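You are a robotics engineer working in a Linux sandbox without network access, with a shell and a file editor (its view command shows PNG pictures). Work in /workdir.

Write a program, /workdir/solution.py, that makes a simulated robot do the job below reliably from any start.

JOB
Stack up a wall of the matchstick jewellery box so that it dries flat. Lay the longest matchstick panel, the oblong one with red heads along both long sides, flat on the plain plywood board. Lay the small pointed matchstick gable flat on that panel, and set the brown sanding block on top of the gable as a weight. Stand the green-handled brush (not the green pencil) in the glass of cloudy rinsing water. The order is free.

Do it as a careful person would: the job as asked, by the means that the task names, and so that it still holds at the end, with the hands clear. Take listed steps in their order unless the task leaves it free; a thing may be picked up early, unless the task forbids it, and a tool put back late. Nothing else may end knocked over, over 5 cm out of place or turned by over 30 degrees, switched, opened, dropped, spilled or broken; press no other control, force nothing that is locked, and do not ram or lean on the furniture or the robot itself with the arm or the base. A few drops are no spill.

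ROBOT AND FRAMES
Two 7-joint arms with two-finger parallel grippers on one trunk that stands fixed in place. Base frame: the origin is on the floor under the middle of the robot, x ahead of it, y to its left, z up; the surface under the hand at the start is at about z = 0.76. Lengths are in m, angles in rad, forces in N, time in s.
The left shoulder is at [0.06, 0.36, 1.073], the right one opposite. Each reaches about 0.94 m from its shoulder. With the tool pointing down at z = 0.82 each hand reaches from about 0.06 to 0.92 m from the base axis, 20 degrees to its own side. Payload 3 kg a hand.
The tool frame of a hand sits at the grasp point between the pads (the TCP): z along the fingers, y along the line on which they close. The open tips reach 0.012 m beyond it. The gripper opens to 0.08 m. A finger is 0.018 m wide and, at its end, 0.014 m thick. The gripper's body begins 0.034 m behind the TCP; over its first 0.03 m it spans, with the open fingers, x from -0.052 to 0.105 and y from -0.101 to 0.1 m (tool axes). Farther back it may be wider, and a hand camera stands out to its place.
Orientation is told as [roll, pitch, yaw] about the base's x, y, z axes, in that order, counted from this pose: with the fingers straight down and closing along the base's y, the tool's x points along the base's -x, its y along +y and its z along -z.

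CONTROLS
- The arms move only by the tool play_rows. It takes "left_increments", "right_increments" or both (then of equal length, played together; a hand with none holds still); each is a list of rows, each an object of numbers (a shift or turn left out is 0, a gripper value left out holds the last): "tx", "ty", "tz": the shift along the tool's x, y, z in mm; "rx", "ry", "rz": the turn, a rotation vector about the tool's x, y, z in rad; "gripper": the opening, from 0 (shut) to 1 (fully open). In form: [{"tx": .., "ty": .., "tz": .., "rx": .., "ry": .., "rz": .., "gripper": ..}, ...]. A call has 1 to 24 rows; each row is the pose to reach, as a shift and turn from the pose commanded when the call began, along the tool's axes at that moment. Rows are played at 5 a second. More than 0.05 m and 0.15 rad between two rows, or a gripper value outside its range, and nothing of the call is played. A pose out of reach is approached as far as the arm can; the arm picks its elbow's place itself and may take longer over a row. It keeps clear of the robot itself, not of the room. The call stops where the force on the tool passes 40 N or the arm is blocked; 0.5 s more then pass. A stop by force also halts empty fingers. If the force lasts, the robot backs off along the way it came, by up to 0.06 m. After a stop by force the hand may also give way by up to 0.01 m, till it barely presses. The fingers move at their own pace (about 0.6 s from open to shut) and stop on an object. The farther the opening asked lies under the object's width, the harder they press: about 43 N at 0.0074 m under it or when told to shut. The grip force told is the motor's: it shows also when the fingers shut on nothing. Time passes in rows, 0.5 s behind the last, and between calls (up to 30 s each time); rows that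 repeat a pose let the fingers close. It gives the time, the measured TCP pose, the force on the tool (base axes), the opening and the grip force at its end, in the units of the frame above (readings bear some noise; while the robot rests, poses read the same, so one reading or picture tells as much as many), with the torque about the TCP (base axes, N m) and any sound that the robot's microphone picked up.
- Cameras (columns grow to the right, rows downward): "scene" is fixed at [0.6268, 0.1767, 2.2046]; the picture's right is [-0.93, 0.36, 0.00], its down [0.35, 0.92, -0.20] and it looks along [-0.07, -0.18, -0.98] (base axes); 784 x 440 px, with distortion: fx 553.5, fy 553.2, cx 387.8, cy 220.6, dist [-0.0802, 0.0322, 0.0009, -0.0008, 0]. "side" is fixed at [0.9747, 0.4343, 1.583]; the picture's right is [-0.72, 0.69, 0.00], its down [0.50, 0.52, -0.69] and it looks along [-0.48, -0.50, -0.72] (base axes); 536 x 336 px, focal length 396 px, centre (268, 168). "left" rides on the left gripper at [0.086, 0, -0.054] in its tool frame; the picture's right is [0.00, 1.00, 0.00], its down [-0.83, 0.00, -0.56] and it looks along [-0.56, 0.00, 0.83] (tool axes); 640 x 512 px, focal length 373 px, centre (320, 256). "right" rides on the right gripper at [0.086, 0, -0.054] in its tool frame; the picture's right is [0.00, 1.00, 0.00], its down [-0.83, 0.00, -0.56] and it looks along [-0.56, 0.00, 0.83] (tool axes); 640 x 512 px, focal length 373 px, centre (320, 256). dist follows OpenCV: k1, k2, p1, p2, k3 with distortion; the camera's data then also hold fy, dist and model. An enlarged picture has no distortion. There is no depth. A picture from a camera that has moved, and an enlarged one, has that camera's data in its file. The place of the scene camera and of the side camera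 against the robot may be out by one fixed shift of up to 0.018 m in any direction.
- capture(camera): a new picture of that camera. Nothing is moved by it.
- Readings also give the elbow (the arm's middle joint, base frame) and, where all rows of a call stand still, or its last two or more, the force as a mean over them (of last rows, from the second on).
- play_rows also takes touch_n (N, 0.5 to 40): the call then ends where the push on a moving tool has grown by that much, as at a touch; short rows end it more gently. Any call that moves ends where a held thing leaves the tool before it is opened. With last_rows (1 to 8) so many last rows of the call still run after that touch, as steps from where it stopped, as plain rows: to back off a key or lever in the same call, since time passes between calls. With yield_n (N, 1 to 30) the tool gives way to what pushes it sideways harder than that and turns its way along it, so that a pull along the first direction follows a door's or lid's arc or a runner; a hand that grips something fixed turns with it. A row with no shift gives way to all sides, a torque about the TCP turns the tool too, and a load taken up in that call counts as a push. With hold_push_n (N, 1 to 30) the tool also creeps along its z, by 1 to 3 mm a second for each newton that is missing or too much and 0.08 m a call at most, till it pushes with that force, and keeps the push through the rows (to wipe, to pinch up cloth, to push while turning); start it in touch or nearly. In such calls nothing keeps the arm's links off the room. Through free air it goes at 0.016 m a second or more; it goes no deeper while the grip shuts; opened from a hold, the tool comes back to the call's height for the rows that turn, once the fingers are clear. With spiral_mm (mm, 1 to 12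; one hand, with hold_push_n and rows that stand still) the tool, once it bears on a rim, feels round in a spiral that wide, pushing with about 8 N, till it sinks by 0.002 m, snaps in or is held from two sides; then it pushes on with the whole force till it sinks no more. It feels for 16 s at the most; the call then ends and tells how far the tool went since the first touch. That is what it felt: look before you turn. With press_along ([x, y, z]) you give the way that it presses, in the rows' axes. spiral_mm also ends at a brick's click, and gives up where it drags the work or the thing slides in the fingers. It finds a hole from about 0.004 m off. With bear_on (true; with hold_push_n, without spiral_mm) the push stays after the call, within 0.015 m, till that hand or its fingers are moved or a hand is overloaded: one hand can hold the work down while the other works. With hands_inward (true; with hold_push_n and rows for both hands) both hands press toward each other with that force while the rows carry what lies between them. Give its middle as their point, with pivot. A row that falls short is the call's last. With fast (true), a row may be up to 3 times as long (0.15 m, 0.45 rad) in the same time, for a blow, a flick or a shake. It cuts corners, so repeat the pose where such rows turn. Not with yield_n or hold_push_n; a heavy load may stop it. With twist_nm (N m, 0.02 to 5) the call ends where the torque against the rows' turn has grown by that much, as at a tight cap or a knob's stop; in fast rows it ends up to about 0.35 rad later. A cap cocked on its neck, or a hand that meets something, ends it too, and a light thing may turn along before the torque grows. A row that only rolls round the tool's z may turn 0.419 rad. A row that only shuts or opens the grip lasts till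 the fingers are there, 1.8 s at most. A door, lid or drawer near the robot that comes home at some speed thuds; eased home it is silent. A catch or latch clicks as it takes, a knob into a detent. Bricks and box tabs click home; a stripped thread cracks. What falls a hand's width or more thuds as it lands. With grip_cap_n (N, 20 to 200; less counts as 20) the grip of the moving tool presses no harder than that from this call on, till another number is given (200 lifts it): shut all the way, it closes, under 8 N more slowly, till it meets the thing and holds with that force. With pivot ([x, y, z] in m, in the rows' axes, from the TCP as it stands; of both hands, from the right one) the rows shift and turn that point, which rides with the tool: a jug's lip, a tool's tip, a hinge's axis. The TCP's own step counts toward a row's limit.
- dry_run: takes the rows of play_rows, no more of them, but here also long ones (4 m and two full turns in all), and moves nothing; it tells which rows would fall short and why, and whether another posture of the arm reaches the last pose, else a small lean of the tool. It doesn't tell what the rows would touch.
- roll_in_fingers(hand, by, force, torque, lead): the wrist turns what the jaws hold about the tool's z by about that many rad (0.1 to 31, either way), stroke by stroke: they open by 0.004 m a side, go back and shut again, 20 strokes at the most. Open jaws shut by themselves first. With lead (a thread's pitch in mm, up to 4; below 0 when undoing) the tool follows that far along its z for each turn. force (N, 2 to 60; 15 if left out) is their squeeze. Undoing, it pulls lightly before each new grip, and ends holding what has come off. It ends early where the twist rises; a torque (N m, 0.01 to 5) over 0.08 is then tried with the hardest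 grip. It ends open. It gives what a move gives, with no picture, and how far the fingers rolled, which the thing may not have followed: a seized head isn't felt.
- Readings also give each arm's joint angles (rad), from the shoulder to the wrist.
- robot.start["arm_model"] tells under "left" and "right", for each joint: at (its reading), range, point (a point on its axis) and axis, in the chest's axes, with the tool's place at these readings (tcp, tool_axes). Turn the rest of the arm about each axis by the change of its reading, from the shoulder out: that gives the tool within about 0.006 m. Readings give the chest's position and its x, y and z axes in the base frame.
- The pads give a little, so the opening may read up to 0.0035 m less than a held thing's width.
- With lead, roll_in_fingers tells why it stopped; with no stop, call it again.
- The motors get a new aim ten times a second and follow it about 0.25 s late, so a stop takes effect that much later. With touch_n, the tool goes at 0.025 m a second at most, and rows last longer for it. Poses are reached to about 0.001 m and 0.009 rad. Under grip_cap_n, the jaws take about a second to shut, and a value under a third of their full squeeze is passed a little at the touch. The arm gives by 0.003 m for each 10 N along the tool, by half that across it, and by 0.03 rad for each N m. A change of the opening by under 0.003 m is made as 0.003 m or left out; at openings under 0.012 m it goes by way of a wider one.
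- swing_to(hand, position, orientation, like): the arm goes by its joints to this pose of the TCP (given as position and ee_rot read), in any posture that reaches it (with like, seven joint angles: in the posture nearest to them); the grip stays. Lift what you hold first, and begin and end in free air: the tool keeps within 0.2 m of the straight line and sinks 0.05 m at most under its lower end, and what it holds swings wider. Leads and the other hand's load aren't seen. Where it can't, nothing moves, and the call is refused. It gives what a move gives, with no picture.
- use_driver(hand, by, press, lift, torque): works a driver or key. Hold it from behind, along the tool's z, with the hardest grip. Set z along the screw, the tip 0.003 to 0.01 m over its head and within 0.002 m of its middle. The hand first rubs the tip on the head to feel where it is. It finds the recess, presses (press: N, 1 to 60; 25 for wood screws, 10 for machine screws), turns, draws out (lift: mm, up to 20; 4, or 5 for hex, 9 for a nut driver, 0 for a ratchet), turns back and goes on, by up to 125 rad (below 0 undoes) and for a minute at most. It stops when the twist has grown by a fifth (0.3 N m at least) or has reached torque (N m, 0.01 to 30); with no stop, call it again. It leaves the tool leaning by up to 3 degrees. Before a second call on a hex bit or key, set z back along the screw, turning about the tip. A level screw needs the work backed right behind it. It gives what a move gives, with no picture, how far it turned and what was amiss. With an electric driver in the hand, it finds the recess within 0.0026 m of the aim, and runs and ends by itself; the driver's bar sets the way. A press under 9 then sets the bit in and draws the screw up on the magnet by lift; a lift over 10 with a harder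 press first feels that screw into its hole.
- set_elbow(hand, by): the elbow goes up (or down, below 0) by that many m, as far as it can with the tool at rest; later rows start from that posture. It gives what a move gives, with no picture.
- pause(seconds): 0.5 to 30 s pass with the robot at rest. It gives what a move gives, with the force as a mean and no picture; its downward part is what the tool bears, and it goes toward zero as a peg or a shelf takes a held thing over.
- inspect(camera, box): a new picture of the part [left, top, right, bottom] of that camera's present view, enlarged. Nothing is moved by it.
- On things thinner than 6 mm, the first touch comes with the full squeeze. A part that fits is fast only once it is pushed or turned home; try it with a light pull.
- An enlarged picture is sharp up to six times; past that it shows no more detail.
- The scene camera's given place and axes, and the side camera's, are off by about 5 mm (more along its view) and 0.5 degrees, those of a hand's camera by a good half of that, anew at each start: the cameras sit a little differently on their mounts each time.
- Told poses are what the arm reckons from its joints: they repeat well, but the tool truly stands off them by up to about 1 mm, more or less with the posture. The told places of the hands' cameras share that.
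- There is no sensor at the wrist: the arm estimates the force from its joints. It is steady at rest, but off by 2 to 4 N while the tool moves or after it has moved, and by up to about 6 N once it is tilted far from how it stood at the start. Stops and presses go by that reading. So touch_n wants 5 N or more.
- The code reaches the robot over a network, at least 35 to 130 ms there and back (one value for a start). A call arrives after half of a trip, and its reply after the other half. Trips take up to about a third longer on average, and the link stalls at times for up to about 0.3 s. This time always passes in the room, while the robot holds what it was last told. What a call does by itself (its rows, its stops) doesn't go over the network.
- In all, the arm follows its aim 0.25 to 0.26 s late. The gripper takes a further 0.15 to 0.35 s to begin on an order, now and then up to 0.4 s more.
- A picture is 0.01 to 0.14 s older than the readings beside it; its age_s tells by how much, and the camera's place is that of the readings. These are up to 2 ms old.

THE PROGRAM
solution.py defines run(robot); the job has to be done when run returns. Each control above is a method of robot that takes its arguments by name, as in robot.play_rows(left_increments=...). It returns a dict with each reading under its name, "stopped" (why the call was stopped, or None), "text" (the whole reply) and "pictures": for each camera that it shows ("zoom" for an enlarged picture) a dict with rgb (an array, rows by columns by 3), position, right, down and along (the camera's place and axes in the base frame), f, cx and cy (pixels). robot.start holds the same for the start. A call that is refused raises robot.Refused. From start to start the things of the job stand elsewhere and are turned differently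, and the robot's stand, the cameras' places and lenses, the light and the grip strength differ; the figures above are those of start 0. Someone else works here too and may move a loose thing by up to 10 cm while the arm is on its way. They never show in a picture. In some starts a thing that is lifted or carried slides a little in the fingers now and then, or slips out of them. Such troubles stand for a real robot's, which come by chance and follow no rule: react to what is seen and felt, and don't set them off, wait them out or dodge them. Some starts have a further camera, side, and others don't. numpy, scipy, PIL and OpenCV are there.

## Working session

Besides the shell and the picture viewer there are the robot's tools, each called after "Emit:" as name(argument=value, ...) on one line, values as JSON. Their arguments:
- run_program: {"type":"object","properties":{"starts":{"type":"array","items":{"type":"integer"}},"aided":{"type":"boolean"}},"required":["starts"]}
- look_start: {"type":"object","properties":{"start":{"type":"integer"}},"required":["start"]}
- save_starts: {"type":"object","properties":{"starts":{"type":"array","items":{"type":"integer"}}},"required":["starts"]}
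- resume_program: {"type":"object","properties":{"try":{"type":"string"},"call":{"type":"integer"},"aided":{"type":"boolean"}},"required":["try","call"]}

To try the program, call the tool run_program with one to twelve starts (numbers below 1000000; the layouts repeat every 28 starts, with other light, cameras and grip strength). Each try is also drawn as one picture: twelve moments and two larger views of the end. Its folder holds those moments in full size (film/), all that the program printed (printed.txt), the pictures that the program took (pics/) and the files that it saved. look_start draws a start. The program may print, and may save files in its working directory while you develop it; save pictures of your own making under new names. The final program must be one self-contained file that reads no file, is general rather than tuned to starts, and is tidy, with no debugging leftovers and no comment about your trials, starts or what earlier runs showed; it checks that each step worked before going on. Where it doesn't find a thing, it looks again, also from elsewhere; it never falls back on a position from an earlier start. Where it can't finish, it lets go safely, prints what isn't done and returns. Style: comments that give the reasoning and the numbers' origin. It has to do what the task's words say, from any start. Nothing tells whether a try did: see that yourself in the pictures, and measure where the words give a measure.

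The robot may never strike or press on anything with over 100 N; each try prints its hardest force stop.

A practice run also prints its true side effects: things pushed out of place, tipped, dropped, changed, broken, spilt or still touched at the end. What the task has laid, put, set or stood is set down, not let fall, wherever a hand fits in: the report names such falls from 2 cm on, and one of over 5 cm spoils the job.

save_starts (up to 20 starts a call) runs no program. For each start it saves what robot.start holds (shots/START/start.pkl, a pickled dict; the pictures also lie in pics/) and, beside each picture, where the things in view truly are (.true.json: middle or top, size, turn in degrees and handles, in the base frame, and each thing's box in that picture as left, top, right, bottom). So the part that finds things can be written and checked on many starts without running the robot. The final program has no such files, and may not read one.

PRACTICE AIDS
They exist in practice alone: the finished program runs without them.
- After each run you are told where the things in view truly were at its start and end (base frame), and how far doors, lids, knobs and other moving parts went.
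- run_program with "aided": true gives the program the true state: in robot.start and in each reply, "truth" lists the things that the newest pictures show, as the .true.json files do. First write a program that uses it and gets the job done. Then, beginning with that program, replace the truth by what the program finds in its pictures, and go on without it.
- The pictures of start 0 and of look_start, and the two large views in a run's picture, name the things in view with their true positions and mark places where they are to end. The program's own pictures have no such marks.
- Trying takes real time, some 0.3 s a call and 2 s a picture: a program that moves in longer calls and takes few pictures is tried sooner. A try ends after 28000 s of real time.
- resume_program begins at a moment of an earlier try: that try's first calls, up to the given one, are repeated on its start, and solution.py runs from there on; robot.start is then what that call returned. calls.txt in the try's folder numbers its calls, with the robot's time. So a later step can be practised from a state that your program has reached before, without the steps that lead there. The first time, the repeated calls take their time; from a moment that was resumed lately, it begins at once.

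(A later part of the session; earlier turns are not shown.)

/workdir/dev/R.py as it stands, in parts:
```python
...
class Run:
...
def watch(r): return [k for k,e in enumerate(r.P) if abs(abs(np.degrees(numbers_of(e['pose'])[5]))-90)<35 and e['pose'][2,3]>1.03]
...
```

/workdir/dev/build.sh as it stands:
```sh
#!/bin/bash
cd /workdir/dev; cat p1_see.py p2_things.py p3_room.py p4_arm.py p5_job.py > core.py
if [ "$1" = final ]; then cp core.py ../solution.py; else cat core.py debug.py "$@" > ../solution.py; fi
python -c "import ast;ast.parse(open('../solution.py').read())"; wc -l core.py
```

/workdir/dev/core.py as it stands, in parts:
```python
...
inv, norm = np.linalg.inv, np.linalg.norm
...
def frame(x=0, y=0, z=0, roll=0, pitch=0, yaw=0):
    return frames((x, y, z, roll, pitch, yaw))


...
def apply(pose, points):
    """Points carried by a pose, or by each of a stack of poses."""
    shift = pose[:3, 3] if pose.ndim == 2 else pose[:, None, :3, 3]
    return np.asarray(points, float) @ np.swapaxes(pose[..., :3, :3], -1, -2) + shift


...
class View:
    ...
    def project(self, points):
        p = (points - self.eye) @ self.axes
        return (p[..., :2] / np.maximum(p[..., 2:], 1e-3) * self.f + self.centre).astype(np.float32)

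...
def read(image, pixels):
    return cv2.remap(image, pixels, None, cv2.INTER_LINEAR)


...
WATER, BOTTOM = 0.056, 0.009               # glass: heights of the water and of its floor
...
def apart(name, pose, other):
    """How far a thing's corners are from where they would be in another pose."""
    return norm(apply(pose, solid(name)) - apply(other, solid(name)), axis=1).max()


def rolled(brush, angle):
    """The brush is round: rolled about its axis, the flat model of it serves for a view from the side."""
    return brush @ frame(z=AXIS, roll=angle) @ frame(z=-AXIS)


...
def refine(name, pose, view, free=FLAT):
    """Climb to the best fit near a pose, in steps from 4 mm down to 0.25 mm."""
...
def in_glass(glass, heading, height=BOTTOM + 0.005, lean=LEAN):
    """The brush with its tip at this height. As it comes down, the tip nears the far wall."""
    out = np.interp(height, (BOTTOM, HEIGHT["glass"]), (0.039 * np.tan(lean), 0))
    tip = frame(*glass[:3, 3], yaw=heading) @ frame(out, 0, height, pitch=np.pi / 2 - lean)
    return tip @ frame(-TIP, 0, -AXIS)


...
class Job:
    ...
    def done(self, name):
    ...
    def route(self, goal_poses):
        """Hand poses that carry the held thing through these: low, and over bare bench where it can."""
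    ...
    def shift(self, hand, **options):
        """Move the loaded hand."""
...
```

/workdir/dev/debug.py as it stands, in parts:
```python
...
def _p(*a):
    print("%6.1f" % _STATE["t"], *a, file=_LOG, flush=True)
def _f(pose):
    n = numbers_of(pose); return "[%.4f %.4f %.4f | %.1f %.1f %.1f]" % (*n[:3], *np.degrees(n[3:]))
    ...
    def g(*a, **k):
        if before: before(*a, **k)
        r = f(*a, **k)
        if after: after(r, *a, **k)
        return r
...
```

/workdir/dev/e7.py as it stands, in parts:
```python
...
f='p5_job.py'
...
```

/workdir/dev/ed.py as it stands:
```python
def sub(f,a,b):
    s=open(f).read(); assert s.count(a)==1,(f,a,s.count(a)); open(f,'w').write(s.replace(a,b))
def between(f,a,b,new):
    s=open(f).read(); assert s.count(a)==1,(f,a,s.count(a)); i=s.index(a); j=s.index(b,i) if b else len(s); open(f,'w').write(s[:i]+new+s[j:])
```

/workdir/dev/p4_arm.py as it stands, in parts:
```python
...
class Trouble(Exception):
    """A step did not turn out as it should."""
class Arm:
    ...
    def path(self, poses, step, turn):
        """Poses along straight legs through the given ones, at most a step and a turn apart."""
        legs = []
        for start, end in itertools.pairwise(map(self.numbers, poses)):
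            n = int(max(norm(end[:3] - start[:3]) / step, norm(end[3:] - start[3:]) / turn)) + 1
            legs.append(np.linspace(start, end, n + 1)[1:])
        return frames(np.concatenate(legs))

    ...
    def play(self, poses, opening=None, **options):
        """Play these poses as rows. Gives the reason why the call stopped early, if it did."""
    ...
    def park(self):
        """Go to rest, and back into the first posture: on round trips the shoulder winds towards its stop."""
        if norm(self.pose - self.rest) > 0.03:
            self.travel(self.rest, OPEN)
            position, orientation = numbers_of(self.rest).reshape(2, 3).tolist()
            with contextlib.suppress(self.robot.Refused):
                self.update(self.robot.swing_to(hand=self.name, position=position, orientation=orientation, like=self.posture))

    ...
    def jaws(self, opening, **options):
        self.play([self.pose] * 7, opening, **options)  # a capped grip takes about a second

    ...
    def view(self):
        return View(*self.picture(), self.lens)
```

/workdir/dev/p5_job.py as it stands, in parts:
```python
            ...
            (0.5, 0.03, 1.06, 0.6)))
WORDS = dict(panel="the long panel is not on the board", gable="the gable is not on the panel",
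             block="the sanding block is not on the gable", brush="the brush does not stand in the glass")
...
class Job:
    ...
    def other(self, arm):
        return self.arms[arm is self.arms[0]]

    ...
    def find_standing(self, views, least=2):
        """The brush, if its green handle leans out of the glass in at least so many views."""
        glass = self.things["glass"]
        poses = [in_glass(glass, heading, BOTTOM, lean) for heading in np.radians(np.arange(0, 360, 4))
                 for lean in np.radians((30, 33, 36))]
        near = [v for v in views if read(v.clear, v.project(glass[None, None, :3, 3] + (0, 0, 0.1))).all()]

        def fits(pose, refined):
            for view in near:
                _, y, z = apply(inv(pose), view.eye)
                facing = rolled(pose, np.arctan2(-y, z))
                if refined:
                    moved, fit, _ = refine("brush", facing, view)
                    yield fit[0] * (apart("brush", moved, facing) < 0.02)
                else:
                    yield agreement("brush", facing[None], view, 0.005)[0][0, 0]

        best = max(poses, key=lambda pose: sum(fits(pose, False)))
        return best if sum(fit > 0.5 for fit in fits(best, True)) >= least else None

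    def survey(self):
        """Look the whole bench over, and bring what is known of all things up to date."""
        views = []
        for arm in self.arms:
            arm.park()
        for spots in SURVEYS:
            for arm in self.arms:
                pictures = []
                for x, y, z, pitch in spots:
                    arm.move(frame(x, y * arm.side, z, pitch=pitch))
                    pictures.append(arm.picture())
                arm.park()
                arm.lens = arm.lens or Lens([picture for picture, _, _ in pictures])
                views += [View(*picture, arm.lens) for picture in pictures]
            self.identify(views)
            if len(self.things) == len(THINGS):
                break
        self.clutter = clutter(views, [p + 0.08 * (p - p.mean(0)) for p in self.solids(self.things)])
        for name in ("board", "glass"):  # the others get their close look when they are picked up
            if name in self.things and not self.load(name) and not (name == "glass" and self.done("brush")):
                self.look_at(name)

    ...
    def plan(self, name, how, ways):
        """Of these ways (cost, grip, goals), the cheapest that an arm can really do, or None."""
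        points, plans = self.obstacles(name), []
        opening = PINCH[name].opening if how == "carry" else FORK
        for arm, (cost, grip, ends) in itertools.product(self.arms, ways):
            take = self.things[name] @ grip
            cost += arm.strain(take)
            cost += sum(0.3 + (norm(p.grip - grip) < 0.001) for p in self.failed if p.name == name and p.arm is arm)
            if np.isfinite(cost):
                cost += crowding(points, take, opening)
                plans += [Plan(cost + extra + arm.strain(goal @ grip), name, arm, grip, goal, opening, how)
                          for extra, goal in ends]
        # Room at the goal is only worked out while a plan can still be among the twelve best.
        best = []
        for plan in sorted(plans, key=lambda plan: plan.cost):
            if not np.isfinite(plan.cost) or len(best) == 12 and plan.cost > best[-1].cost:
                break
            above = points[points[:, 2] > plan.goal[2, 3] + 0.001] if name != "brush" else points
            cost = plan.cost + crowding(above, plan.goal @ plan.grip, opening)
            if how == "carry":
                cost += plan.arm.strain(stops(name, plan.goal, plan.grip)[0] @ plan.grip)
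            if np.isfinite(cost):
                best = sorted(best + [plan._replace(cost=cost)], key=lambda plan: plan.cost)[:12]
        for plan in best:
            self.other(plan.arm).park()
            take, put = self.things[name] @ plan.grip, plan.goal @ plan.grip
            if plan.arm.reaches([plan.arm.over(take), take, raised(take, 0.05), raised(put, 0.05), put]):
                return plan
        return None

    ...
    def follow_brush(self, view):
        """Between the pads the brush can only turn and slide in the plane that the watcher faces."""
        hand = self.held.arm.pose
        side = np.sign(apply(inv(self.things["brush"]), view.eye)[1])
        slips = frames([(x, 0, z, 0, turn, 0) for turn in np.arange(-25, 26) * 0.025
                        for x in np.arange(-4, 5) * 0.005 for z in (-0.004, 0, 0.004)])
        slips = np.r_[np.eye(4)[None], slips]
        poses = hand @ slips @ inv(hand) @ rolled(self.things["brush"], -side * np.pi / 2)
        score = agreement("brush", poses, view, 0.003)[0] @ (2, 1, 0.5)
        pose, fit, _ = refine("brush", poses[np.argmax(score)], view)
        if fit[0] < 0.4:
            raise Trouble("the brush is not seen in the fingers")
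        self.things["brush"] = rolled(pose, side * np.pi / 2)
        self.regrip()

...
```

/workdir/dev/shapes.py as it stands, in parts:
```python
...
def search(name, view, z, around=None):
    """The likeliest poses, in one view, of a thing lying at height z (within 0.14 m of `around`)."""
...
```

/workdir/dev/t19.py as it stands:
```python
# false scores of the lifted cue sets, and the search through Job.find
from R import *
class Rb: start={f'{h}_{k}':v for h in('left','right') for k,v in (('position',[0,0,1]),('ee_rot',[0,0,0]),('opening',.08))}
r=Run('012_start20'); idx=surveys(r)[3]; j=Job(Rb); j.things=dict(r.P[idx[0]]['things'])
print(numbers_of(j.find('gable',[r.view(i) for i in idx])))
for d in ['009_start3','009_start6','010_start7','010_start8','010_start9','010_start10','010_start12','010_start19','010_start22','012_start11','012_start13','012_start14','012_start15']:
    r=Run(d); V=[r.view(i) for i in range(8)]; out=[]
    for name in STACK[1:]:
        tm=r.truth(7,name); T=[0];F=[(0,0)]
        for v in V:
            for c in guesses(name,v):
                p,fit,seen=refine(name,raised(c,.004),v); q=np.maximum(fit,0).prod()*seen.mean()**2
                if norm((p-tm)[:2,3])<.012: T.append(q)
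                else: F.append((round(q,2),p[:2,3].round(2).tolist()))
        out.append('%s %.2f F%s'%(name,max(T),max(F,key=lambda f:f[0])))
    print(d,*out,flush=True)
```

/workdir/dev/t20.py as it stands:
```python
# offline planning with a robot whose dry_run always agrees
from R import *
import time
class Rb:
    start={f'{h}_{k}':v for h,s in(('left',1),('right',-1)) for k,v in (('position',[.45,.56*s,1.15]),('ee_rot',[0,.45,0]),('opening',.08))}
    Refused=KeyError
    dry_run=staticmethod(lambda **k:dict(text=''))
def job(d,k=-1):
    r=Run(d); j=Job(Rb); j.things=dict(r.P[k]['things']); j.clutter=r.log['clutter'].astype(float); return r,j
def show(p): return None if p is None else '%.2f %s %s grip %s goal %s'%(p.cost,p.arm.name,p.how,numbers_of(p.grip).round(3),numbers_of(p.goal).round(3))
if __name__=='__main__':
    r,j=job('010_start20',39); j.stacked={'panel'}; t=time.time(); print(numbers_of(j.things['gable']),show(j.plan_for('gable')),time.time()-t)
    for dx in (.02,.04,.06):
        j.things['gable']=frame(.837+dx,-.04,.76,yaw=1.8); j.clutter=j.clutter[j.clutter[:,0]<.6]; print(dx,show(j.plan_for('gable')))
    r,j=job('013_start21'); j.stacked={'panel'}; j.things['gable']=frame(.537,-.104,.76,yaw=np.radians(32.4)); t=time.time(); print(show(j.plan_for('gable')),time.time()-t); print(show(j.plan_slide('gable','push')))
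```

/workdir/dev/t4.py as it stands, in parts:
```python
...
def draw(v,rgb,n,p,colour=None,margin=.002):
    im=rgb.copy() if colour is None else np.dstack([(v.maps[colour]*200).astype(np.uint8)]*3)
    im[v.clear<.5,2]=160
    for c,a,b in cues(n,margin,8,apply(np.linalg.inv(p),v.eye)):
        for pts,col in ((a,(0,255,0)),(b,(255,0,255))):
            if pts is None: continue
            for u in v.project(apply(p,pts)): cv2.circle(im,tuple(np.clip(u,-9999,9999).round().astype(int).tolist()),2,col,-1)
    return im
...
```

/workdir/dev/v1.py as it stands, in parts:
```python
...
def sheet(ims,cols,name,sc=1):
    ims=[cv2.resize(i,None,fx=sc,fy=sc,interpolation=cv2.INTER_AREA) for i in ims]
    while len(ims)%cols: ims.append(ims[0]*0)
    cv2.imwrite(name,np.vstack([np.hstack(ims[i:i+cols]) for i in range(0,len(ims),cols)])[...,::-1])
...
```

```bash
cd /workdir/dev; for s in 20 23; do echo == $s; python - <<EOF
import re,numpy as np
for l in open('/workdir/runs/022_start$s/dbg.txt'):
    m=re.search(r'J \[(.*?)\]',l)
    if m:
        J=np.array(m.group(1).split(),float)
        if abs(J[0]-J[2])>1.3: print(l.strip()[:150])
EOF
done; cat > t22.py <<'EOF'
from t20 import *
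r=Run('022_start24'); j=Job(Rb); j.things=dict(r.P[31]['things']); g=j.things['glass']
ims=[]
for i in (31,32):
    v=r.view(i); pose=in_glass(g,0.05,BOTTOM,np.radians(36)); _,y,z=apply(inv(pose),v.eye); f=rolled(pose,np.arctan2(-y,z))
    m,fit,seen=refine('brush',f,v); print(i,fit,seen,apart('brush',m,f),read(v.clear, v.project(g[None, None, :3, 3] + (0, 0, 0.1))))
    ims.append(r.draw(i,'brush',m))
sheet(ims,2)
EOF
python t22.py
```

```text
== 20
181.9   picture 27 right [0.4517 -0.3150 0.8877 | 0.3 -3.5 99.9] J [-0.7 -0.1  0.9  2.7  0.3  0.5 -1.9]
216.8   picture 32 right [0.4449 -0.2914 0.8912 | 0.2 0.3 98.7] J [-0.8 -0.2  1.   2.7  0.3  0.5 -1.8]
225.8   picture 33 right [0.4805 0.3103 0.8996 | -0.1 8.6 -169.1] J [-1.7 -1.1  2.5  1.1  0.5  1.1 -2.5]
229.7   picture 34 right [0.4806 0.3115 0.8243 | -0.1 8.6 -169.1] J [-1.7 -1.2  2.5  1.1  0.6  1.  -2.5]
238.2   picture 35 right [0.4806 0.3120 0.7802 | -0.1 8.7 -169.6] J [-1.8 -1.3  2.5  1.   0.6  0.9 -2.5]
478.1   picture 69 right [0.4562 -0.4975 0.9559 | -0.5 -54.1 150.1] J [-1.5  0.9  1.3  1.9 -0.4  1.9 -2.5]
== 23
104.5   picture 14 right [0.4235 -0.0614 0.8875 | -0.2 -1.0 142.7] J [-0.6  0.4  1.3  2.5 -0.6  0.6 -1.4]
195.8   picture 23 right [0.3776 -0.0207 0.8243 | 0.0 -8.1 142.6] J [-0.5  0.7  1.1  2.4 -0.9  0.6 -1.1]
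205.1   picture 24 right [0.4253 -0.0563 0.9022 | 0.3 -8.2 143.0] J [-0.8  0.6  1.4  2.4 -0.7  0.8 -1.4]
211.9   picture 25 right [0.6086 -0.2275 0.8922 | -0.1 0.1 -172.9] J [-1.   0.9  1.3  2.1 -1.   1.  -2.4]
216.7   picture 26 right [0.6066 -0.2290 0.7935 | -0.1 0.1 -173.0] J [-0.8  1.   1.1  2.1 -1.2  0.9 -2.3]
224.3   picture 27 right [0.6113 -0.2277 0.7725 | 0.4 0.2 -172.5] J [-0.8  1.   1.   2.  -1.2  0.9 -2.3]
265.0   picture 32 right [0.3871 -0.3532 0.9416 | 0.5 61.8 0.5] J [-2.1 -0.5  2.1  2.2  0.2  1.8 -0.3]Traceback (most recent call last):
  File "/workdir/dev/t22.py", line 2, in <module>
    r=Run('022_start24'); j=Job(Rb); j.things=dict(r.P[31]['things']); g=j.things['glass']
                            ~~~^^^^
  File "<string>", line 721, in __init__
  File "<string>", line 577, in __init__
KeyError: 'right_joint angles'
```

```bash
cd /workdir/dev && sed -i "s/('opening',.08))}/('opening',.08),('joint angles',[0]*7))}/" t20.py t19.py && sed -i "s/    Refused=KeyError/    Refused=KeyError\n    swing_to=None/" t20.py && python t22.py
```

```text
31 [0.466 0.637 0.   ] [1. 1. 1.] 0.016235232485810887 [[1.]]
32 [0.917 0.666 0.   ] [1. 1. 1.] 0.012599148397813327 [[1.]]
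```

View /workdir/dev/s.png

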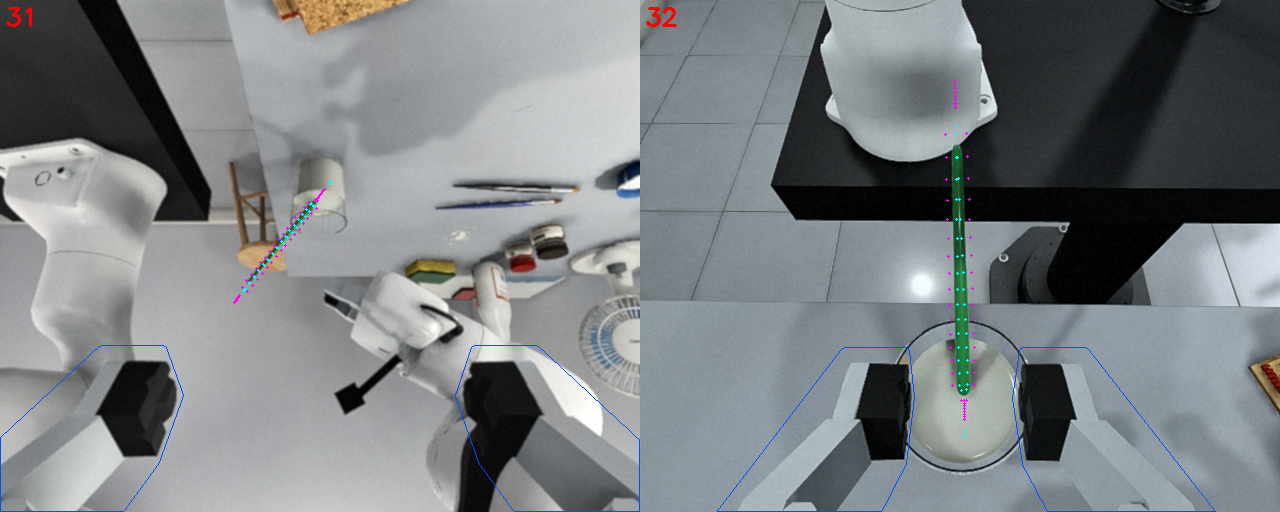

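```bash
cd /workdir/dev && cat > t23.py <<'EOF'
from R import *
import os
for d in sorted(os.listdir('/workdir/runs')):
    if d[:3] not in ('010','012','013','022'): continue
    try: r=Run(d)
    except Exception as e: continue
    out=[]
    for i in watch(r):
        if i+1>=len(r.P): continue
        b=r.P[i+1]['things'].get('brush')
        if b is None or b[2,0]>-.5: continue
        v=r.view(i); _,y,z=apply(inv(b),v.eye); f=rolled(b,np.arctan2(-y,z))
        m,fit,seen=refine('brush',f,v)
        # a wrong place: the same search 4 cm aside
        w=max(refine('brush',f@frame(y=s),v)[1][0] for s in (-.045,.045))
        out.append('%.2f/%.2f'%(fit[0],w))
    print(d,*out)
EOF
python t23.py
```

```text
010_start10 0.74/0.00 0.00/0.00 0.68/0.00 0.00/0.00
010_start12 0.71/0.00 0.00/0.00 0.68/0.00 0.12/0.00
010_start19 0.51/0.00 0.00/0.00 0.62/0.00 0.55/0.00
010_start20
010_start22 0.87/0.00 0.00/0.00 0.00/0.00 0.09/0.00
010_start7 0.62/0.00 0.00/0.00 0.00/0.00 0.07/0.00
010_start8 0.64/0.00 0.00/0.00 0.52/0.00 0.77/0.00
010_start9 0.87/0.02 0.05/0.00 0.05/0.00 0.03/0.00
012_start11 0.69/0.00 0.00/0.00 0.66/0.00 0.06/0.00
012_start13 0.85/0.00 0.00/0.00 0.00/0.00 0.09/0.00
012_start14 0.59/0.00 0.00/0.00 0.58/0.00 0.07/0.00
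012_start15 0.63/0.00 0.00/0.00 0.65/0.00 0.06/0.00
012_start20 0.50/0.00 0.00/0.00 0.60/0.00 0.07/0.00
013_start16 0.86/0.00 0.00/0.00 0.69/0.00 0.91/0.00
013_start17 0.61/0.00 0.00/0.00 0.62/0.00 0.54/0.00
013_start18 0.87/0.00 0.00/0.00 0.62/0.00 0.11/0.00
013_start21 0.72/0.00 0.00/0.00 0.68/0.00 0.74/0.00
022_start20 0.54/0.00 0.00/0.00 0.56/0.00 0.10/0.00
022_start23 0.51/0.00 0.00/0.00 0.62/0.00 0.55/0.00
022_start24 0.43/0.00 0.00/0.00 0.55/0.00 0.44/0.00
022_start25 0.81/0.00 0.00/0.00 0.62/0.00 0.00/0.00
022_start26 0.59/0.00 0.00/0.00 0.67/0.00 0.00/0.00
022_start27 0.58/0.00 0.00/0.00 0.68/0.00 0.88/0.00
```

```bash
cd /workdir/dev && cat > e10.py <<'EOF'
from ed import *
f='p5_job.py'
sub(f,'''        if fit[0] < 0.4:
            raise Trouble("the brush is not seen in the fingers")''','''        if fit[0] < HANDLE_SEEN:
            raise Trouble("the brush is not seen in the fingers")''')
sub(f,'sum(fit > 0.5 for fit in fits(best, True))','sum(fit > HANDLE_SEEN for fit in fits(best, True))')
sub(f,'''WORDS = dict(''','''HANDLE_SEEN = 0.25  # from afar, the brush's thin handle fits with 0.4 to 0.9, anything else with under 0.1
WORDS = dict(''')
sub(f,'''        for plan in best:
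            self.other(plan.arm).park()
            take, put''','''        for arm in self.arms:
            arm.park()
        for plan in best:
            take, put''')
EOF
python e10.py && ./build.sh
```

```text
1240 core.py
```

Emit:
run_program(starts=[28,29,30,31,32,33,34], aided=true)

```text
start 28: the program ran to its end; ended at 321 s after 162 calls; force stops 0; side effects: none; picture: runs/023_start28/film.png
truly, at the start (base frame, m): long matchstick panel middle [0.75, 0.119, 0.763], turned -163.0 degrees; plywood base middle [0.545, -0.114, 0.762], turned -170.0 degrees; matchstick gable middle [0.777, -0.21, 0.762], turned 29.0 degrees; sanding block middle [0.393, 0.294, 0.775], turned -26.0 degrees; glue brush middle [0.678, -0.462, 0.764], turned -21.0 degrees; water glass top [0.41, -0.252, 0.769], turned 19.0 degrees; rinsing glass middle [0.41, -0.252, 0.803], turned 19.0 degrees; match middle [0.63, 0.29, 0.761], turned -71.0 degrees; match middle [0.616, 0.301, 0.761], turned -66.0 degrees; match middle [0.656, 0.274, 0.761], turned -43.0 degrees; match middle [0.626, 0.306, 0.764], turned 33.0 degrees; card strip middle [0.701, -0.018, 0.76], its own corners [[0.665, -0.004, 0.76], [0.67, -0.041, 0.76], [0.737, -0.033, 0.76], [0.733, 0.004, 0.76]], 100% lying open; match middle [0.687, 0.274, 0.761], turned -114.0 degrees; match middle [0.674, 0.289, 0.761], turned 106.0 degrees; match middle [0.636, 0.318, 0.761], turned 113.0 degrees; match middle [0.636, 0.323, 0.764], turned 7.0 degrees
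truly, at the end (base frame, m): long matchstick panel middle [0.544, -0.116, 0.767], turned 5.0 degrees; plywood base middle [0.545, -0.115, 0.762], turned -170.0 degrees; matchstick gable middle [0.542, -0.115, 0.771], turned -92.0 degrees; sanding block middle [0.545, -0.112, 0.787], turned -170.0 degrees; glue brush middle [0.382, -0.25, 0.846], turned -4.0 degrees; water glass top [0.41, -0.252, 0.769], turned 19.0 degrees; matchbox middle [0.635, 0.53, 0.767], turned -96.0 degrees; green matchbox tray middle [0.635, 0.53, 0.764], slid to 0.0 (shut 0.0, open 0.04); matchbox middle [0.64, 0.615, 0.767], turned -87.0 degrees; purple matchbox tray middle [0.64, 0.615, 0.764], slid to 0.0 (shut 0.0, open 0.04); matchbox middle [0.645, 0.445, 0.767], turned 8.0 degrees; sponge middle [0.665, -0.675, 0.776]; blue matchbox tray middle [0.645, 0.445, 0.764], slid to 0.0 (shut 0.0, open 0.04)
truly, parts that move: green matchbox tray slides from 0 (shut) to 40 (open) mm: 0 at the start, 0 to 0 on the way, 0 at the end; purple matchbox tray slides from 0 (shut) to 40 (open) mm: 0 at the start, 0 to 0 on the way, 0 at the end; desk fan vanes turns from 0 (shut) to 180 (open) degrees: 0 at the start, 0 to 0 on the way, 0 at the end; spray bottle trigger turns from 0 (shut) to 20 (open) degrees: -0 at the start, -0 to -0 on the way, -0 at the end; blue matchbox tray slides from 0 (shut) to 40 (open) mm: 0 at the start, 0 to 0 on the way, 0 at the end; press wheel turns from 0 (shut) to 1440 (open) degrees: 0 at the start, 0 to 0 on the way, 0 at the end; tweezer leg turns from 0 (shut) to 4 (open) degrees: -0 at the start, -0 to -0 on the way, -0 at the end; lamp switch turns from -8 (shut) to 8 (open) degrees: 8 at the start, 8 to 8 on the way, 8 at the end
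All done.

start 29: the program ran to its end; ended at 330 s after 168 calls; force stops 0; side effects: none; picture: runs/023_start29/film.png
truly, at the start (base frame, m): long matchstick panel middle [0.673, 0.108, 0.763], turned 171.0 degrees; plywood base middle [0.514, -0.133, 0.762], turned 97.0 degrees; matchstick gable middle [0.75, -0.191, 0.762], turned 53.0 degrees; sanding block middle [0.428, 0.378, 0.775], turned 149.0 degrees; glue brush middle [0.696, -0.298, 0.764], turned 0.0 degrees; water glass top [0.387, -0.11, 0.769], turned 101.0 degrees; varnish brush middle [0.702, -0.344, 0.766], turned -4.0 degrees; paint brush middle [0.696, -0.393, 0.765], turned 7.0 degrees; match middle [0.616, 0.301, 0.761], turned -66.0 degrees; match middle [0.63, 0.29, 0.761], turned -71.0 degrees; match middle [0.626, 0.306, 0.764], turned 33.0 degrees; match middle [0.656, 0.274, 0.761], turned -43.0 degrees; match middle [0.636, 0.323, 0.764], turned 7.0 degrees; match middle [0.636, 0.319, 0.761], turned 113.0 degrees; match middle [0.621, 0.336, 0.761], turned -92.0 degrees; match middle [0.674, 0.29, 0.761], turned 106.0 degrees
truly, at the end (base frame, m): long matchstick panel middle [0.512, -0.132, 0.767], turned -88.0 degrees; plywood base middle [0.515, -0.132, 0.762], turned 98.0 degrees; matchstick gable middle [0.516, -0.132, 0.771], turned 114.0 degrees; sanding block middle [0.516, -0.136, 0.787], turned 37.0 degrees; glue brush middle [0.359, -0.11, 0.846], turned 0.0 degrees; water glass top [0.387, -0.11, 0.769], turned 101.0 degrees; matchbox middle [0.635, 0.53, 0.767], turned -96.0 degrees; green matchbox tray middle [0.635, 0.53, 0.764], slid to 0.0 (shut 0.0, open 0.04); matchbox middle [0.645, 0.445, 0.767], turned 8.0 degrees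; sponge middle [0.665, -0.675, 0.776]; blue matchbox tray middle [0.645, 0.445, 0.764], slid to 0.0 (shut 0.0, open 0.04)
truly, parts that move: green matchbox tray slides from 0 (shut) to 40 (open) mm: 0 at the start, 0 to 0 on the way, 0 at the end; blue matchbox tray slides from 0 (shut) to 40 (open) mm: 0 at the start, 0 to 0 on the way, 0 at the end; desk fan vanes turns from 0 (shut) to 180 (open) degrees: 0 at the start, 0 to 0 on the way, 0 at the end; spray bottle trigger turns from 0 (shut) to 20 (open) degrees: -0 at the start, -0 to -0 on the way, -0 at the end; press wheel turns from 0 (shut) to 1440 (open) degrees: 0 at the start, 0 to 0 on the way, 0 at the end; tweezer leg turns from 0 (shut) to 4 (open) degrees: -0 at the start, -0 to -0 on the way, -0 at the end; dial turns from 0 (shut) to 355 (open) degrees: 0 at the start, 0 to 0 on the way, 0 at the end
The gable has been moved.
All done.

start 30: the program ran to its end; ended at 296 s after 158 calls; force stops 0; side effects: none; picture: runs/023_start30/film.png
truly, at the start (base frame, m): long matchstick panel middle [0.667, 0.041, 0.763], turned 162.0 degrees; plywood base middle [0.425, -0.231, 0.762], turned 35.0 degrees; matchstick gable middle [0.684, -0.168, 0.762], turned -125.0 degrees; sanding block middle [0.464, 0.021, 0.775], turned -86.0 degrees; glue brush middle [0.66, -0.308, 0.764], turned -167.0 degrees; water glass top [0.575, -0.535, 0.769], turned 121.0 degrees; rinsing glass middle [0.575, -0.535, 0.803], turned 121.0 degrees; paint brush middle [0.696, -0.443, 0.765], turned 7.0 degrees; varnish brush middle [0.702, -0.394, 0.766], turned -4.0 degrees; tweezers middle [0.732, 0.213, 0.764], turned 93.0 degrees; tweezer leg middle [0.736, 0.201, 0.763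], turned to -0.0 degrees (shut 0.0, open 4.0); match middle [0.687, 0.224, 0.761], turned -114.0 degrees; match middle [0.656, 0.224, 0.761], turned -43.0 degrees; match middle [0.678, 0.246, 0.764], turned 84.0 degrees; match middle [0.674, 0.239, 0.761], turned 106.0 degrees; match middle [0.63, 0.24, 0.761], turned -71.0 degrees
truly, at the end (base frame, m): long matchstick panel middle [0.424, -0.232, 0.767], turned 29.0 degrees; plywood base middle [0.426, -0.231, 0.762], turned 35.0 degrees; matchstick gable middle [0.42, -0.233, 0.771], turned -67.0 degrees; sanding block middle [0.42, -0.228, 0.787], turned -144.0 degrees; glue brush middle [0.603, -0.539, 0.847], turned 175.0 degrees; water glass top [0.575, -0.535, 0.769], turned 121.0 degrees; rinsing glass middle [0.575, -0.535, 0.803], turned 121.0 degrees; matchbox middle [0.64, 0.565, 0.767], turned -87.0 degrees; purple matchbox tray middle [0.64, 0.565, 0.764], slid to 0.0 (shut 0.0, open 0.04); matchbox middle [0.635, 0.48, 0.767], turned -96.0 degrees; green matchbox tray middle [0.635, 0.48, 0.764], slid to 0.0 (shut 0.0, open 0.04)
truly, parts that move: tweezer leg turns from 0 (shut) to 4 (open) degrees: -0 at the start, -0 to -0 on the way, -0 at the end; purple matchbox tray slides from 0 (shut) to 40 (open) mm: 0 at the start, 0 to 0 on the way, 0 at the end; green matchbox tray slides from 0 (shut) to 40 (open) mm: 0 at the start, 0 to 0 on the way, 0 at the end; press wheel turns from 0 (shut) to 1440 (open) degrees: 0 at the start, 0 to 0 on the way, 0 at the end; blue matchbox tray slides from 0 (shut) to 40 (open) mm: 0 at the start, 0 to 0 on the way, 0 at the end; spray bottle trigger turns from 0 (shut) to 20 (open) degrees: -0 at the start, -0 to -0 on the way, -0 at the end
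All done.

start 31: the program ran to its end; ended at 325 s after 171 calls; force stops 0; side effects: none; picture: runs/023_start31/film.png
truly, at the start (base frame, m): long matchstick panel middle [0.765, 0.13, 0.763], turned -139.0 degrees; plywood base middle [0.462, -0.049, 0.762], turned 85.0 degrees; matchstick gable middle [0.601, 0.197, 0.762], turned 162.0 degrees; sanding block middle [0.483, 0.408, 0.775], turned -32.0 degrees; glue brush middle [0.659, -0.254, 0.764], turned 4.0 degrees; water glass top [0.465, -0.201, 0.769], turned -123.0 degrees; rinsing glass middle [0.465, -0.201, 0.803], turned -123.0 degrees; match middle [0.616, 0.351, 0.761], turned -66.0 degrees; match middle [0.626, 0.356, 0.764], turned 33.0 degrees; match middle [0.63, 0.34, 0.761], turned -71.0 degrees; match middle [0.621, 0.386, 0.761], turned -92.0 degrees; match middle [0.636, 0.373, 0.764], turned 7.0 degrees; card strip middle [0.701, 0.032, 0.76], its own corners [[0.665, 0.046, 0.76], [0.67, 0.009, 0.76], [0.737, 0.017, 0.76], [0.733, 0.054, 0.76]], 100% lying open; match middle [0.636, 0.368, 0.761], turned 113.0 degrees; match middle [0.656, 0.324, 0.761], turned -43.0 degrees; match middle [0.633, 0.401, 0.761], turned -79.0 degrees
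truly, at the end (base frame, m): long matchstick panel middle [0.464, -0.053, 0.767], turned -100.0 degrees; plywood base middle [0.464, -0.049, 0.762], turned 85.0 degrees; matchstick gable middle [0.463, -0.048, 0.771], turned 164.0 degrees; sanding block middle [0.466, -0.051, 0.787], turned -94.0 degrees; glue brush middle [0.437, -0.204, 0.846], turned 2.0 degrees; water glass top [0.465, -0.201, 0.769], turned -123.0 degrees; matchbox middle [0.635, 0.58, 0.767], turned -96.0 degrees; green matchbox tray middle [0.635, 0.58, 0.764], slid to 0.0 (shut 0.0, open 0.04); matchbox middle [0.645, 0.495, 0.767], turned 8.0 degrees; blue matchbox tray middle [0.645, 0.495, 0.764], slid to 0.0 (shut 0.0, open 0.04); sponge middle [0.665, -0.625, 0.776]; matchbox middle [0.64, 0.665, 0.767], turned -87.0 degrees; purple matchbox tray middle [0.64, 0.665, 0.764], slid to 0.0 (shut 0.0, open 0.04); match middle [0.616, 0.426, 0.761], turned -88.0 degrees; match middle [0.635, 0.424, 0.764], turned 64.0 degrees
truly, parts that move: green matchbox tray slides from 0 (shut) to 40 (open) mm: 0 at the start, 0 to 0 on the way, 0 at the end; blue matchbox tray slides from 0 (shut) to 40 (open) mm: 0 at the start, 0 to 0 on the way, 0 at the end; purple matchbox tray slides from 0 (shut) to 40 (open) mm: 0 at the start, 0 to 0 on the way, 0 at the end; desk fan vanes turns from 0 (shut) to 180 (open) degrees: 0 at the start, 0 to 0 on the way, 0 at the end; spray bottle trigger turns from 0 (shut) to 20 (open) degrees: -0 at the start, -0 to -0 on the way, -0 at the end; tweezer leg turns from 0 (shut) to 4 (open) degrees: -0 at the start, -0 to -0 on the way, -0 at the end; lamp switch turns from -8 (shut) to 8 (open) degrees: 8 at the start, 8 to 8 on the way, 8 at the end; top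 right parts cabinet drawer slides from 0 (shut) to 109 (open) mm: 0 at the start, 0 to 0 on the way, 0 at the end
The block has been moved.
All done.

start 32: the program ran to its end; ended at 445 s after 242 calls; force stops 0; side effects: none; picture: runs/023_start32/film.png
truly, at the start (base frame, m): long matchstick panel middle [0.77, 0.096, 0.763], turned -148.0 degrees; plywood base middle [0.522, -0.124, 0.762], turned -49.0 degrees; matchstick gable middle [0.799, -0.098, 0.762], turned -33.0 degrees; sanding block middle [0.455, 0.116, 0.775], turned 78.0 degrees; glue brush middle [0.695, -0.269, 0.764], turned 3.0 degrees; water glass top [0.443, -0.505, 0.769], turned -100.0 degrees; varnish brush middle [0.702, -0.344, 0.766], turned -4.0 degrees; paint brush middle [0.696, -0.393, 0.765], turned 7.0 degrees; match middle [0.616, 0.301, 0.761], turned -66.0 degrees; match middle [0.63, 0.29, 0.761], turned -71.0 degrees; match middle [0.626, 0.306, 0.764], turned 33.0 degrees; match middle [0.656, 0.274, 0.761], turned -43.0 degrees; rinsing glass middle [0.443, -0.505, 0.803], turned -100.0 degrees; match middle [0.636, 0.319, 0.761], turned 113.0 degrees; match middle [0.636, 0.323, 0.764], turned 7.0 degrees; match middle [0.621, 0.336, 0.761], turned -92.0 degrees
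truly, at the end (base frame, m): long matchstick panel middle [0.523, -0.125, 0.767], turned 125.0 degrees; plywood base middle [0.523, -0.124, 0.762], turned -49.0 degrees; matchstick gable middle [0.522, -0.128, 0.771], turned 28.0 degrees; sanding block middle [0.517, -0.127, 0.787], turned 131.0 degrees; glue brush middle [0.415, -0.506, 0.846], turned 0.0 degrees; water glass top [0.443, -0.505, 0.769], turned -100.0 degrees; rinsing glass middle [0.443, -0.505, 0.803], turned -100.0 degrees; spray bottle trigger middle [0.776, -0.657, 0.985], turned to -0.0 degrees (shut 0.0, open 20.0); matchbox middle [0.635, 0.53, 0.767], turned -96.0 degrees; green matchbox tray middle [0.635, 0.53, 0.764], slid to 0.0 (shut 0.0, open 0.04); matchbox middle [0.64, 0.615, 0.767], turned -87.0 degrees; purple matchbox tray middle [0.64, 0.615, 0.764], slid to 0.0 (shut 0.0, open 0.04); matchbox middle [0.645, 0.445, 0.767], turned 8.0 degrees; sponge middle [0.665, -0.675, 0.776]; blue matchbox tray middle [0.645, 0.445, 0.764], slid to 0.0 (shut 0.0, open 0.04)
truly, parts that move: spray bottle trigger turns from 0 (shut) to 20 (open) degrees: -0 at the start, -0 to -0 on the way, -0 at the end; green matchbox tray slides from 0 (shut) to 40 (open) mm: 0 at the start, 0 to 0 on the way, 0 at the end; purple matchbox tray slides from 0 (shut) to 40 (open) mm: 0 at the start, 0 to 0 on the way, 0 at the end; blue matchbox tray slides from 0 (shut) to 40 (open) mm: 0 at the start, 0 to 0 on the way, 0 at the end; desk fan vanes turns from 0 (shut) to 180 (open) degrees: 0 at the start, 0 to 0 on the way, 0 at the end; press wheel turns from 0 (shut) to 1440 (open) degrees: 0 at the start, 0 to 0 on the way, 0 at the end; tweezer leg turns from 0 (shut) to 4 (open) degrees: -0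 at the start, -0 to -0 on the way, -0 at the end; lamp switch turns from -8 (shut) to 8 (open) degrees: 8 at the start, 8 to 8 on the way, 8 at the end
Trying again: the left arm was stopped: stopped in row 6 (left hand): the held thing left the tool; the commanded pose is now the measured one.
Trying again: the right arm was stopped: stopped in row 5 (right hand): the held thing left the tool; the commanded pose is now the measured one.
All done.

start 33: the program ran to its end; ended at 459 s after 238 calls; force stops 0; side effects: none; picture: runs/023_start33/film.png
truly, at the start (base frame, m): long matchstick panel middle [0.61, 0.053, 0.763], turned 7.0 degrees; plywood base middle [0.401, 0.057, 0.762], turned 110.0 degrees; matchstick gable middle [0.752, -0.11, 0.762], turned -106.0 degrees; sanding block middle [0.523, 0.289, 0.775], turned 161.0 degrees; glue brush middle [0.718, -0.247, 0.764], turned 0.0 degrees; water glass top [0.394, -0.194, 0.769], turned -23.0 degrees; match middle [0.616, 0.301, 0.761], turned -66.0 degrees; match middle [0.63, 0.29, 0.761], turned -71.0 degrees; match middle [0.626, 0.306, 0.764], turned 33.0 degrees; rinsing glass middle [0.394, -0.194, 0.803], turned -23.0 degrees; match middle [0.656, 0.274, 0.761], turned -43.0 degrees; match middle [0.636, 0.318, 0.761], turned 113.0 degrees; match middle [0.636, 0.323, 0.764], turned 7.0 degrees; match middle [0.621, 0.336, 0.761], turned -92.0 degrees; match middle [0.674, 0.289, 0.761], turned 106.0 degrees; match middle [0.678, 0.296, 0.764], turned 84.0 degrees
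truly, at the end (base frame, m): long matchstick panel middle [0.399, 0.059, 0.767], turned 105.0 degrees; plywood base middle [0.401, 0.057, 0.762], turned 110.0 degrees; matchstick gable middle [0.399, 0.055, 0.771], turned 8.0 degrees; sanding block middle [0.394, 0.056, 0.787], turned 109.0 degrees; glue brush middle [0.366, -0.195, 0.846], turned 1.0 degrees; water glass top [0.394, -0.194, 0.769], turned -23.0 degrees; spray bottle trigger middle [0.776, -0.657, 0.985], turned to -0.0 degrees (shut 0.0, open 20.0); matchbox middle [0.635, 0.53, 0.767], turned -96.0 degrees; green matchbox tray middle [0.635, 0.53, 0.764], slid to 0.0 (shut 0.0, open 0.04); matchbox middle [0.64, 0.615, 0.767], turned -87.0 degrees; purple matchbox tray middle [0.64, 0.615, 0.764], slid to 0.0 (shut 0.0, open 0.04); matchbox middle [0.645, 0.445, 0.767], turned 8.0 degrees; sponge middle [0.665, -0.675, 0.776]; blue matchbox tray middle [0.645, 0.445, 0.764], slid to 0.0 (shut 0.0, open 0.04)
truly, parts that move: spray bottle trigger turns from 0 (shut) to 20 (open) degrees: -0 at the start, -0 to -0 on the way, -0 at the end; green matchbox tray slides from 0 (shut) to 40 (open) mm: 0 at the start, 0 to 0 on the way, 0 at the end; purple matchbox tray slides from 0 (shut) to 40 (open) mm: 0 at the start, 0 to 0 on the way, 0 at the end; blue matchbox tray slides from 0 (shut) to 40 (open) mm: 0 at the start, 0 to 0 on the way, 0 at the end; desk fan vanes turns from 0 (shut) to 180 (open) degrees: 0 at the start, 0 to 0 on the way, 0 at the end; press wheel turns from 0 (shut) to 1440 (open) degrees: 0 at the start, 0 to 0 on the way, 0 at the end; tweezer leg turns from 0 (shut) to 4 (open) degrees: -0 at the start, -0 to -0 on the way, -0 at the end; dial turns from 0 (shut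) to 355 (open) degrees: 0 at the start, 0 to 0 on the way, 0 at the end
Trying again: the right arm was stopped: stopped in row 11 (right hand): the held thing left the tool; the commanded pose is now the measured one.
All done.

start 34: the program ran to its end; ended at 314 s after 164 calls; force stops 0; side effects: none; picture: runs/023_start34/film.png
truly, at the start (base frame, m): long matchstick panel middle [0.828, 0.099, 0.763], turned -40.0 degrees; plywood base middle [0.433, -0.027, 0.762], turned -76.0 degrees; matchstick gable middle [0.796, -0.107, 0.762], turned 81.0 degrees; sanding block middle [0.601, 0.348, 0.775], turned 72.0 degrees; glue brush middle [0.745, -0.269, 0.764], turned 3.0 degrees; water glass top [0.59, -0.424, 0.769], turned 169.0 degrees; match middle [0.666, 0.301, 0.761], turned -66.0 degrees; match middle [0.676, 0.306, 0.764], turned 33.0 degrees; match middle [0.68, 0.29, 0.761], turned -71.0 degrees; match middle [0.686, 0.323, 0.764], turned 7.0 degrees; match middle [0.671, 0.336, 0.761], turned -92.0 degrees; match middle [0.686, 0.319, 0.761], turned 113.0 degrees; match middle [0.706, 0.274, 0.761], turned -43.0 degrees; match middle [0.683, 0.351, 0.761], turned -79.0 degrees; match middle [0.701, 0.337, 0.761], turned 91.0 degrees; match middle [0.686, 0.365, 0.764], turned 65.0 degrees
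truly, at the end (base frame, m): long matchstick panel middle [0.429, -0.026, 0.767], turned 98.0 degrees; plywood base middle [0.433, -0.027, 0.762], turned -76.0 degrees; matchstick gable middle [0.429, -0.024, 0.771], turned -179.0 degrees; sanding block middle [0.434, -0.026, 0.787], turned 103.0 degrees; glue brush middle [0.562, -0.423, 0.846], turned -3.0 degrees; water glass top [0.59, -0.424, 0.769], turned 169.0 degrees; rinsing glass middle [0.59, -0.424, 0.803], turned 169.0 degrees; spray bottle trigger middle [0.826, -0.657, 0.985], turned to -0.0 degrees (shut 0.0, open 20.0); matchbox middle [0.685, 0.53, 0.767], turned -96.0 degrees
truly, parts that move: spray bottle trigger turns from 0 (shut) to 20 (open) degrees: -0 at the start, -0 to -0 on the way, -0 at the end; blue matchbox tray slides from 0 (shut) to 40 (open) mm: 0 at the start, 0 to 0 on the way, 0 at the end; tweezer leg turns from 0 (shut) to 4 (open) degrees: -0 at the start, -0 to -0 on the way, -0 at the end; green matchbox tray slides from 0 (shut) to 40 (open) mm: 0 at the start, 0 to 0 on the way, 0 at the end; purple matchbox tray slides from 0 (shut) to 40 (open) mm: 0 at the start, 0 to 0 on the way, 0 at the end; top right parts cabinet drawer slides from 0 (shut) to 109 (open) mm: 0 at the start, 0 to 0 on the way, 0 at the end; lamp switch turns from -8 (shut) to 8 (open) degrees: 8 at the start, 8 to 8 on the way, 8 at the end; bottom right parts cabinet drawer slides from 0 (shut) to 109 (open) mm: 0 at the start, 0 to 0 on the way, 0 at the end
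All done.
```

```bash
cd /workdir/dev && cat > hookb.py <<'EOF'

# ---- practice-only: brush alone; it is let go once on its way, and the glass is believed elsewhere once
Job.undone = lambda job: [n for n in ["brush"] if not job.done(n)]
_n = [0]
_sb = Job.stand_brush
def _sb2(job, goal):
    _n[0] += 1
    arm, glass = job.held.arm, job.things["glass"]
    rng = np.random.default_rng(int(abs(glass[1, 3]) * 50) + 3)
    share, a, d = rng.uniform(0.15, 1.0), rng.uniform(0, 6.28), rng.uniform(0.015, 0.07)
    if _n[0] == 1:
        job.things["glass"] = frame(abs(d * np.cos(a)), d * np.sin(a)) @ glass; _p("DROP glass believed off by", d)
        return _sb(job, frame(abs(d * np.cos(a)), d * np.sin(a)) @ goal)
    if _n[0] == 2:
        way = job.route([in_glass(glass, np.arctan2(goal[1, 0], goal[0, 0]), 0.105)])
        hands = arm.path(way, 0.04, 0.12); k = int(share * len(hands))
        job.shift(way[0]); _p("DROP brush at", share, _f(hands[k]))
        arm.play(hands[:k + 1][:24]); arm.jaws(0.02); arm.jaws(0)
        raise Trouble("dropped on purpose")
    return _sb(job, goal)
Job.stand_brush = _sb2
EOF
./build.sh hookb.py
```

```text
1240 core.py
```

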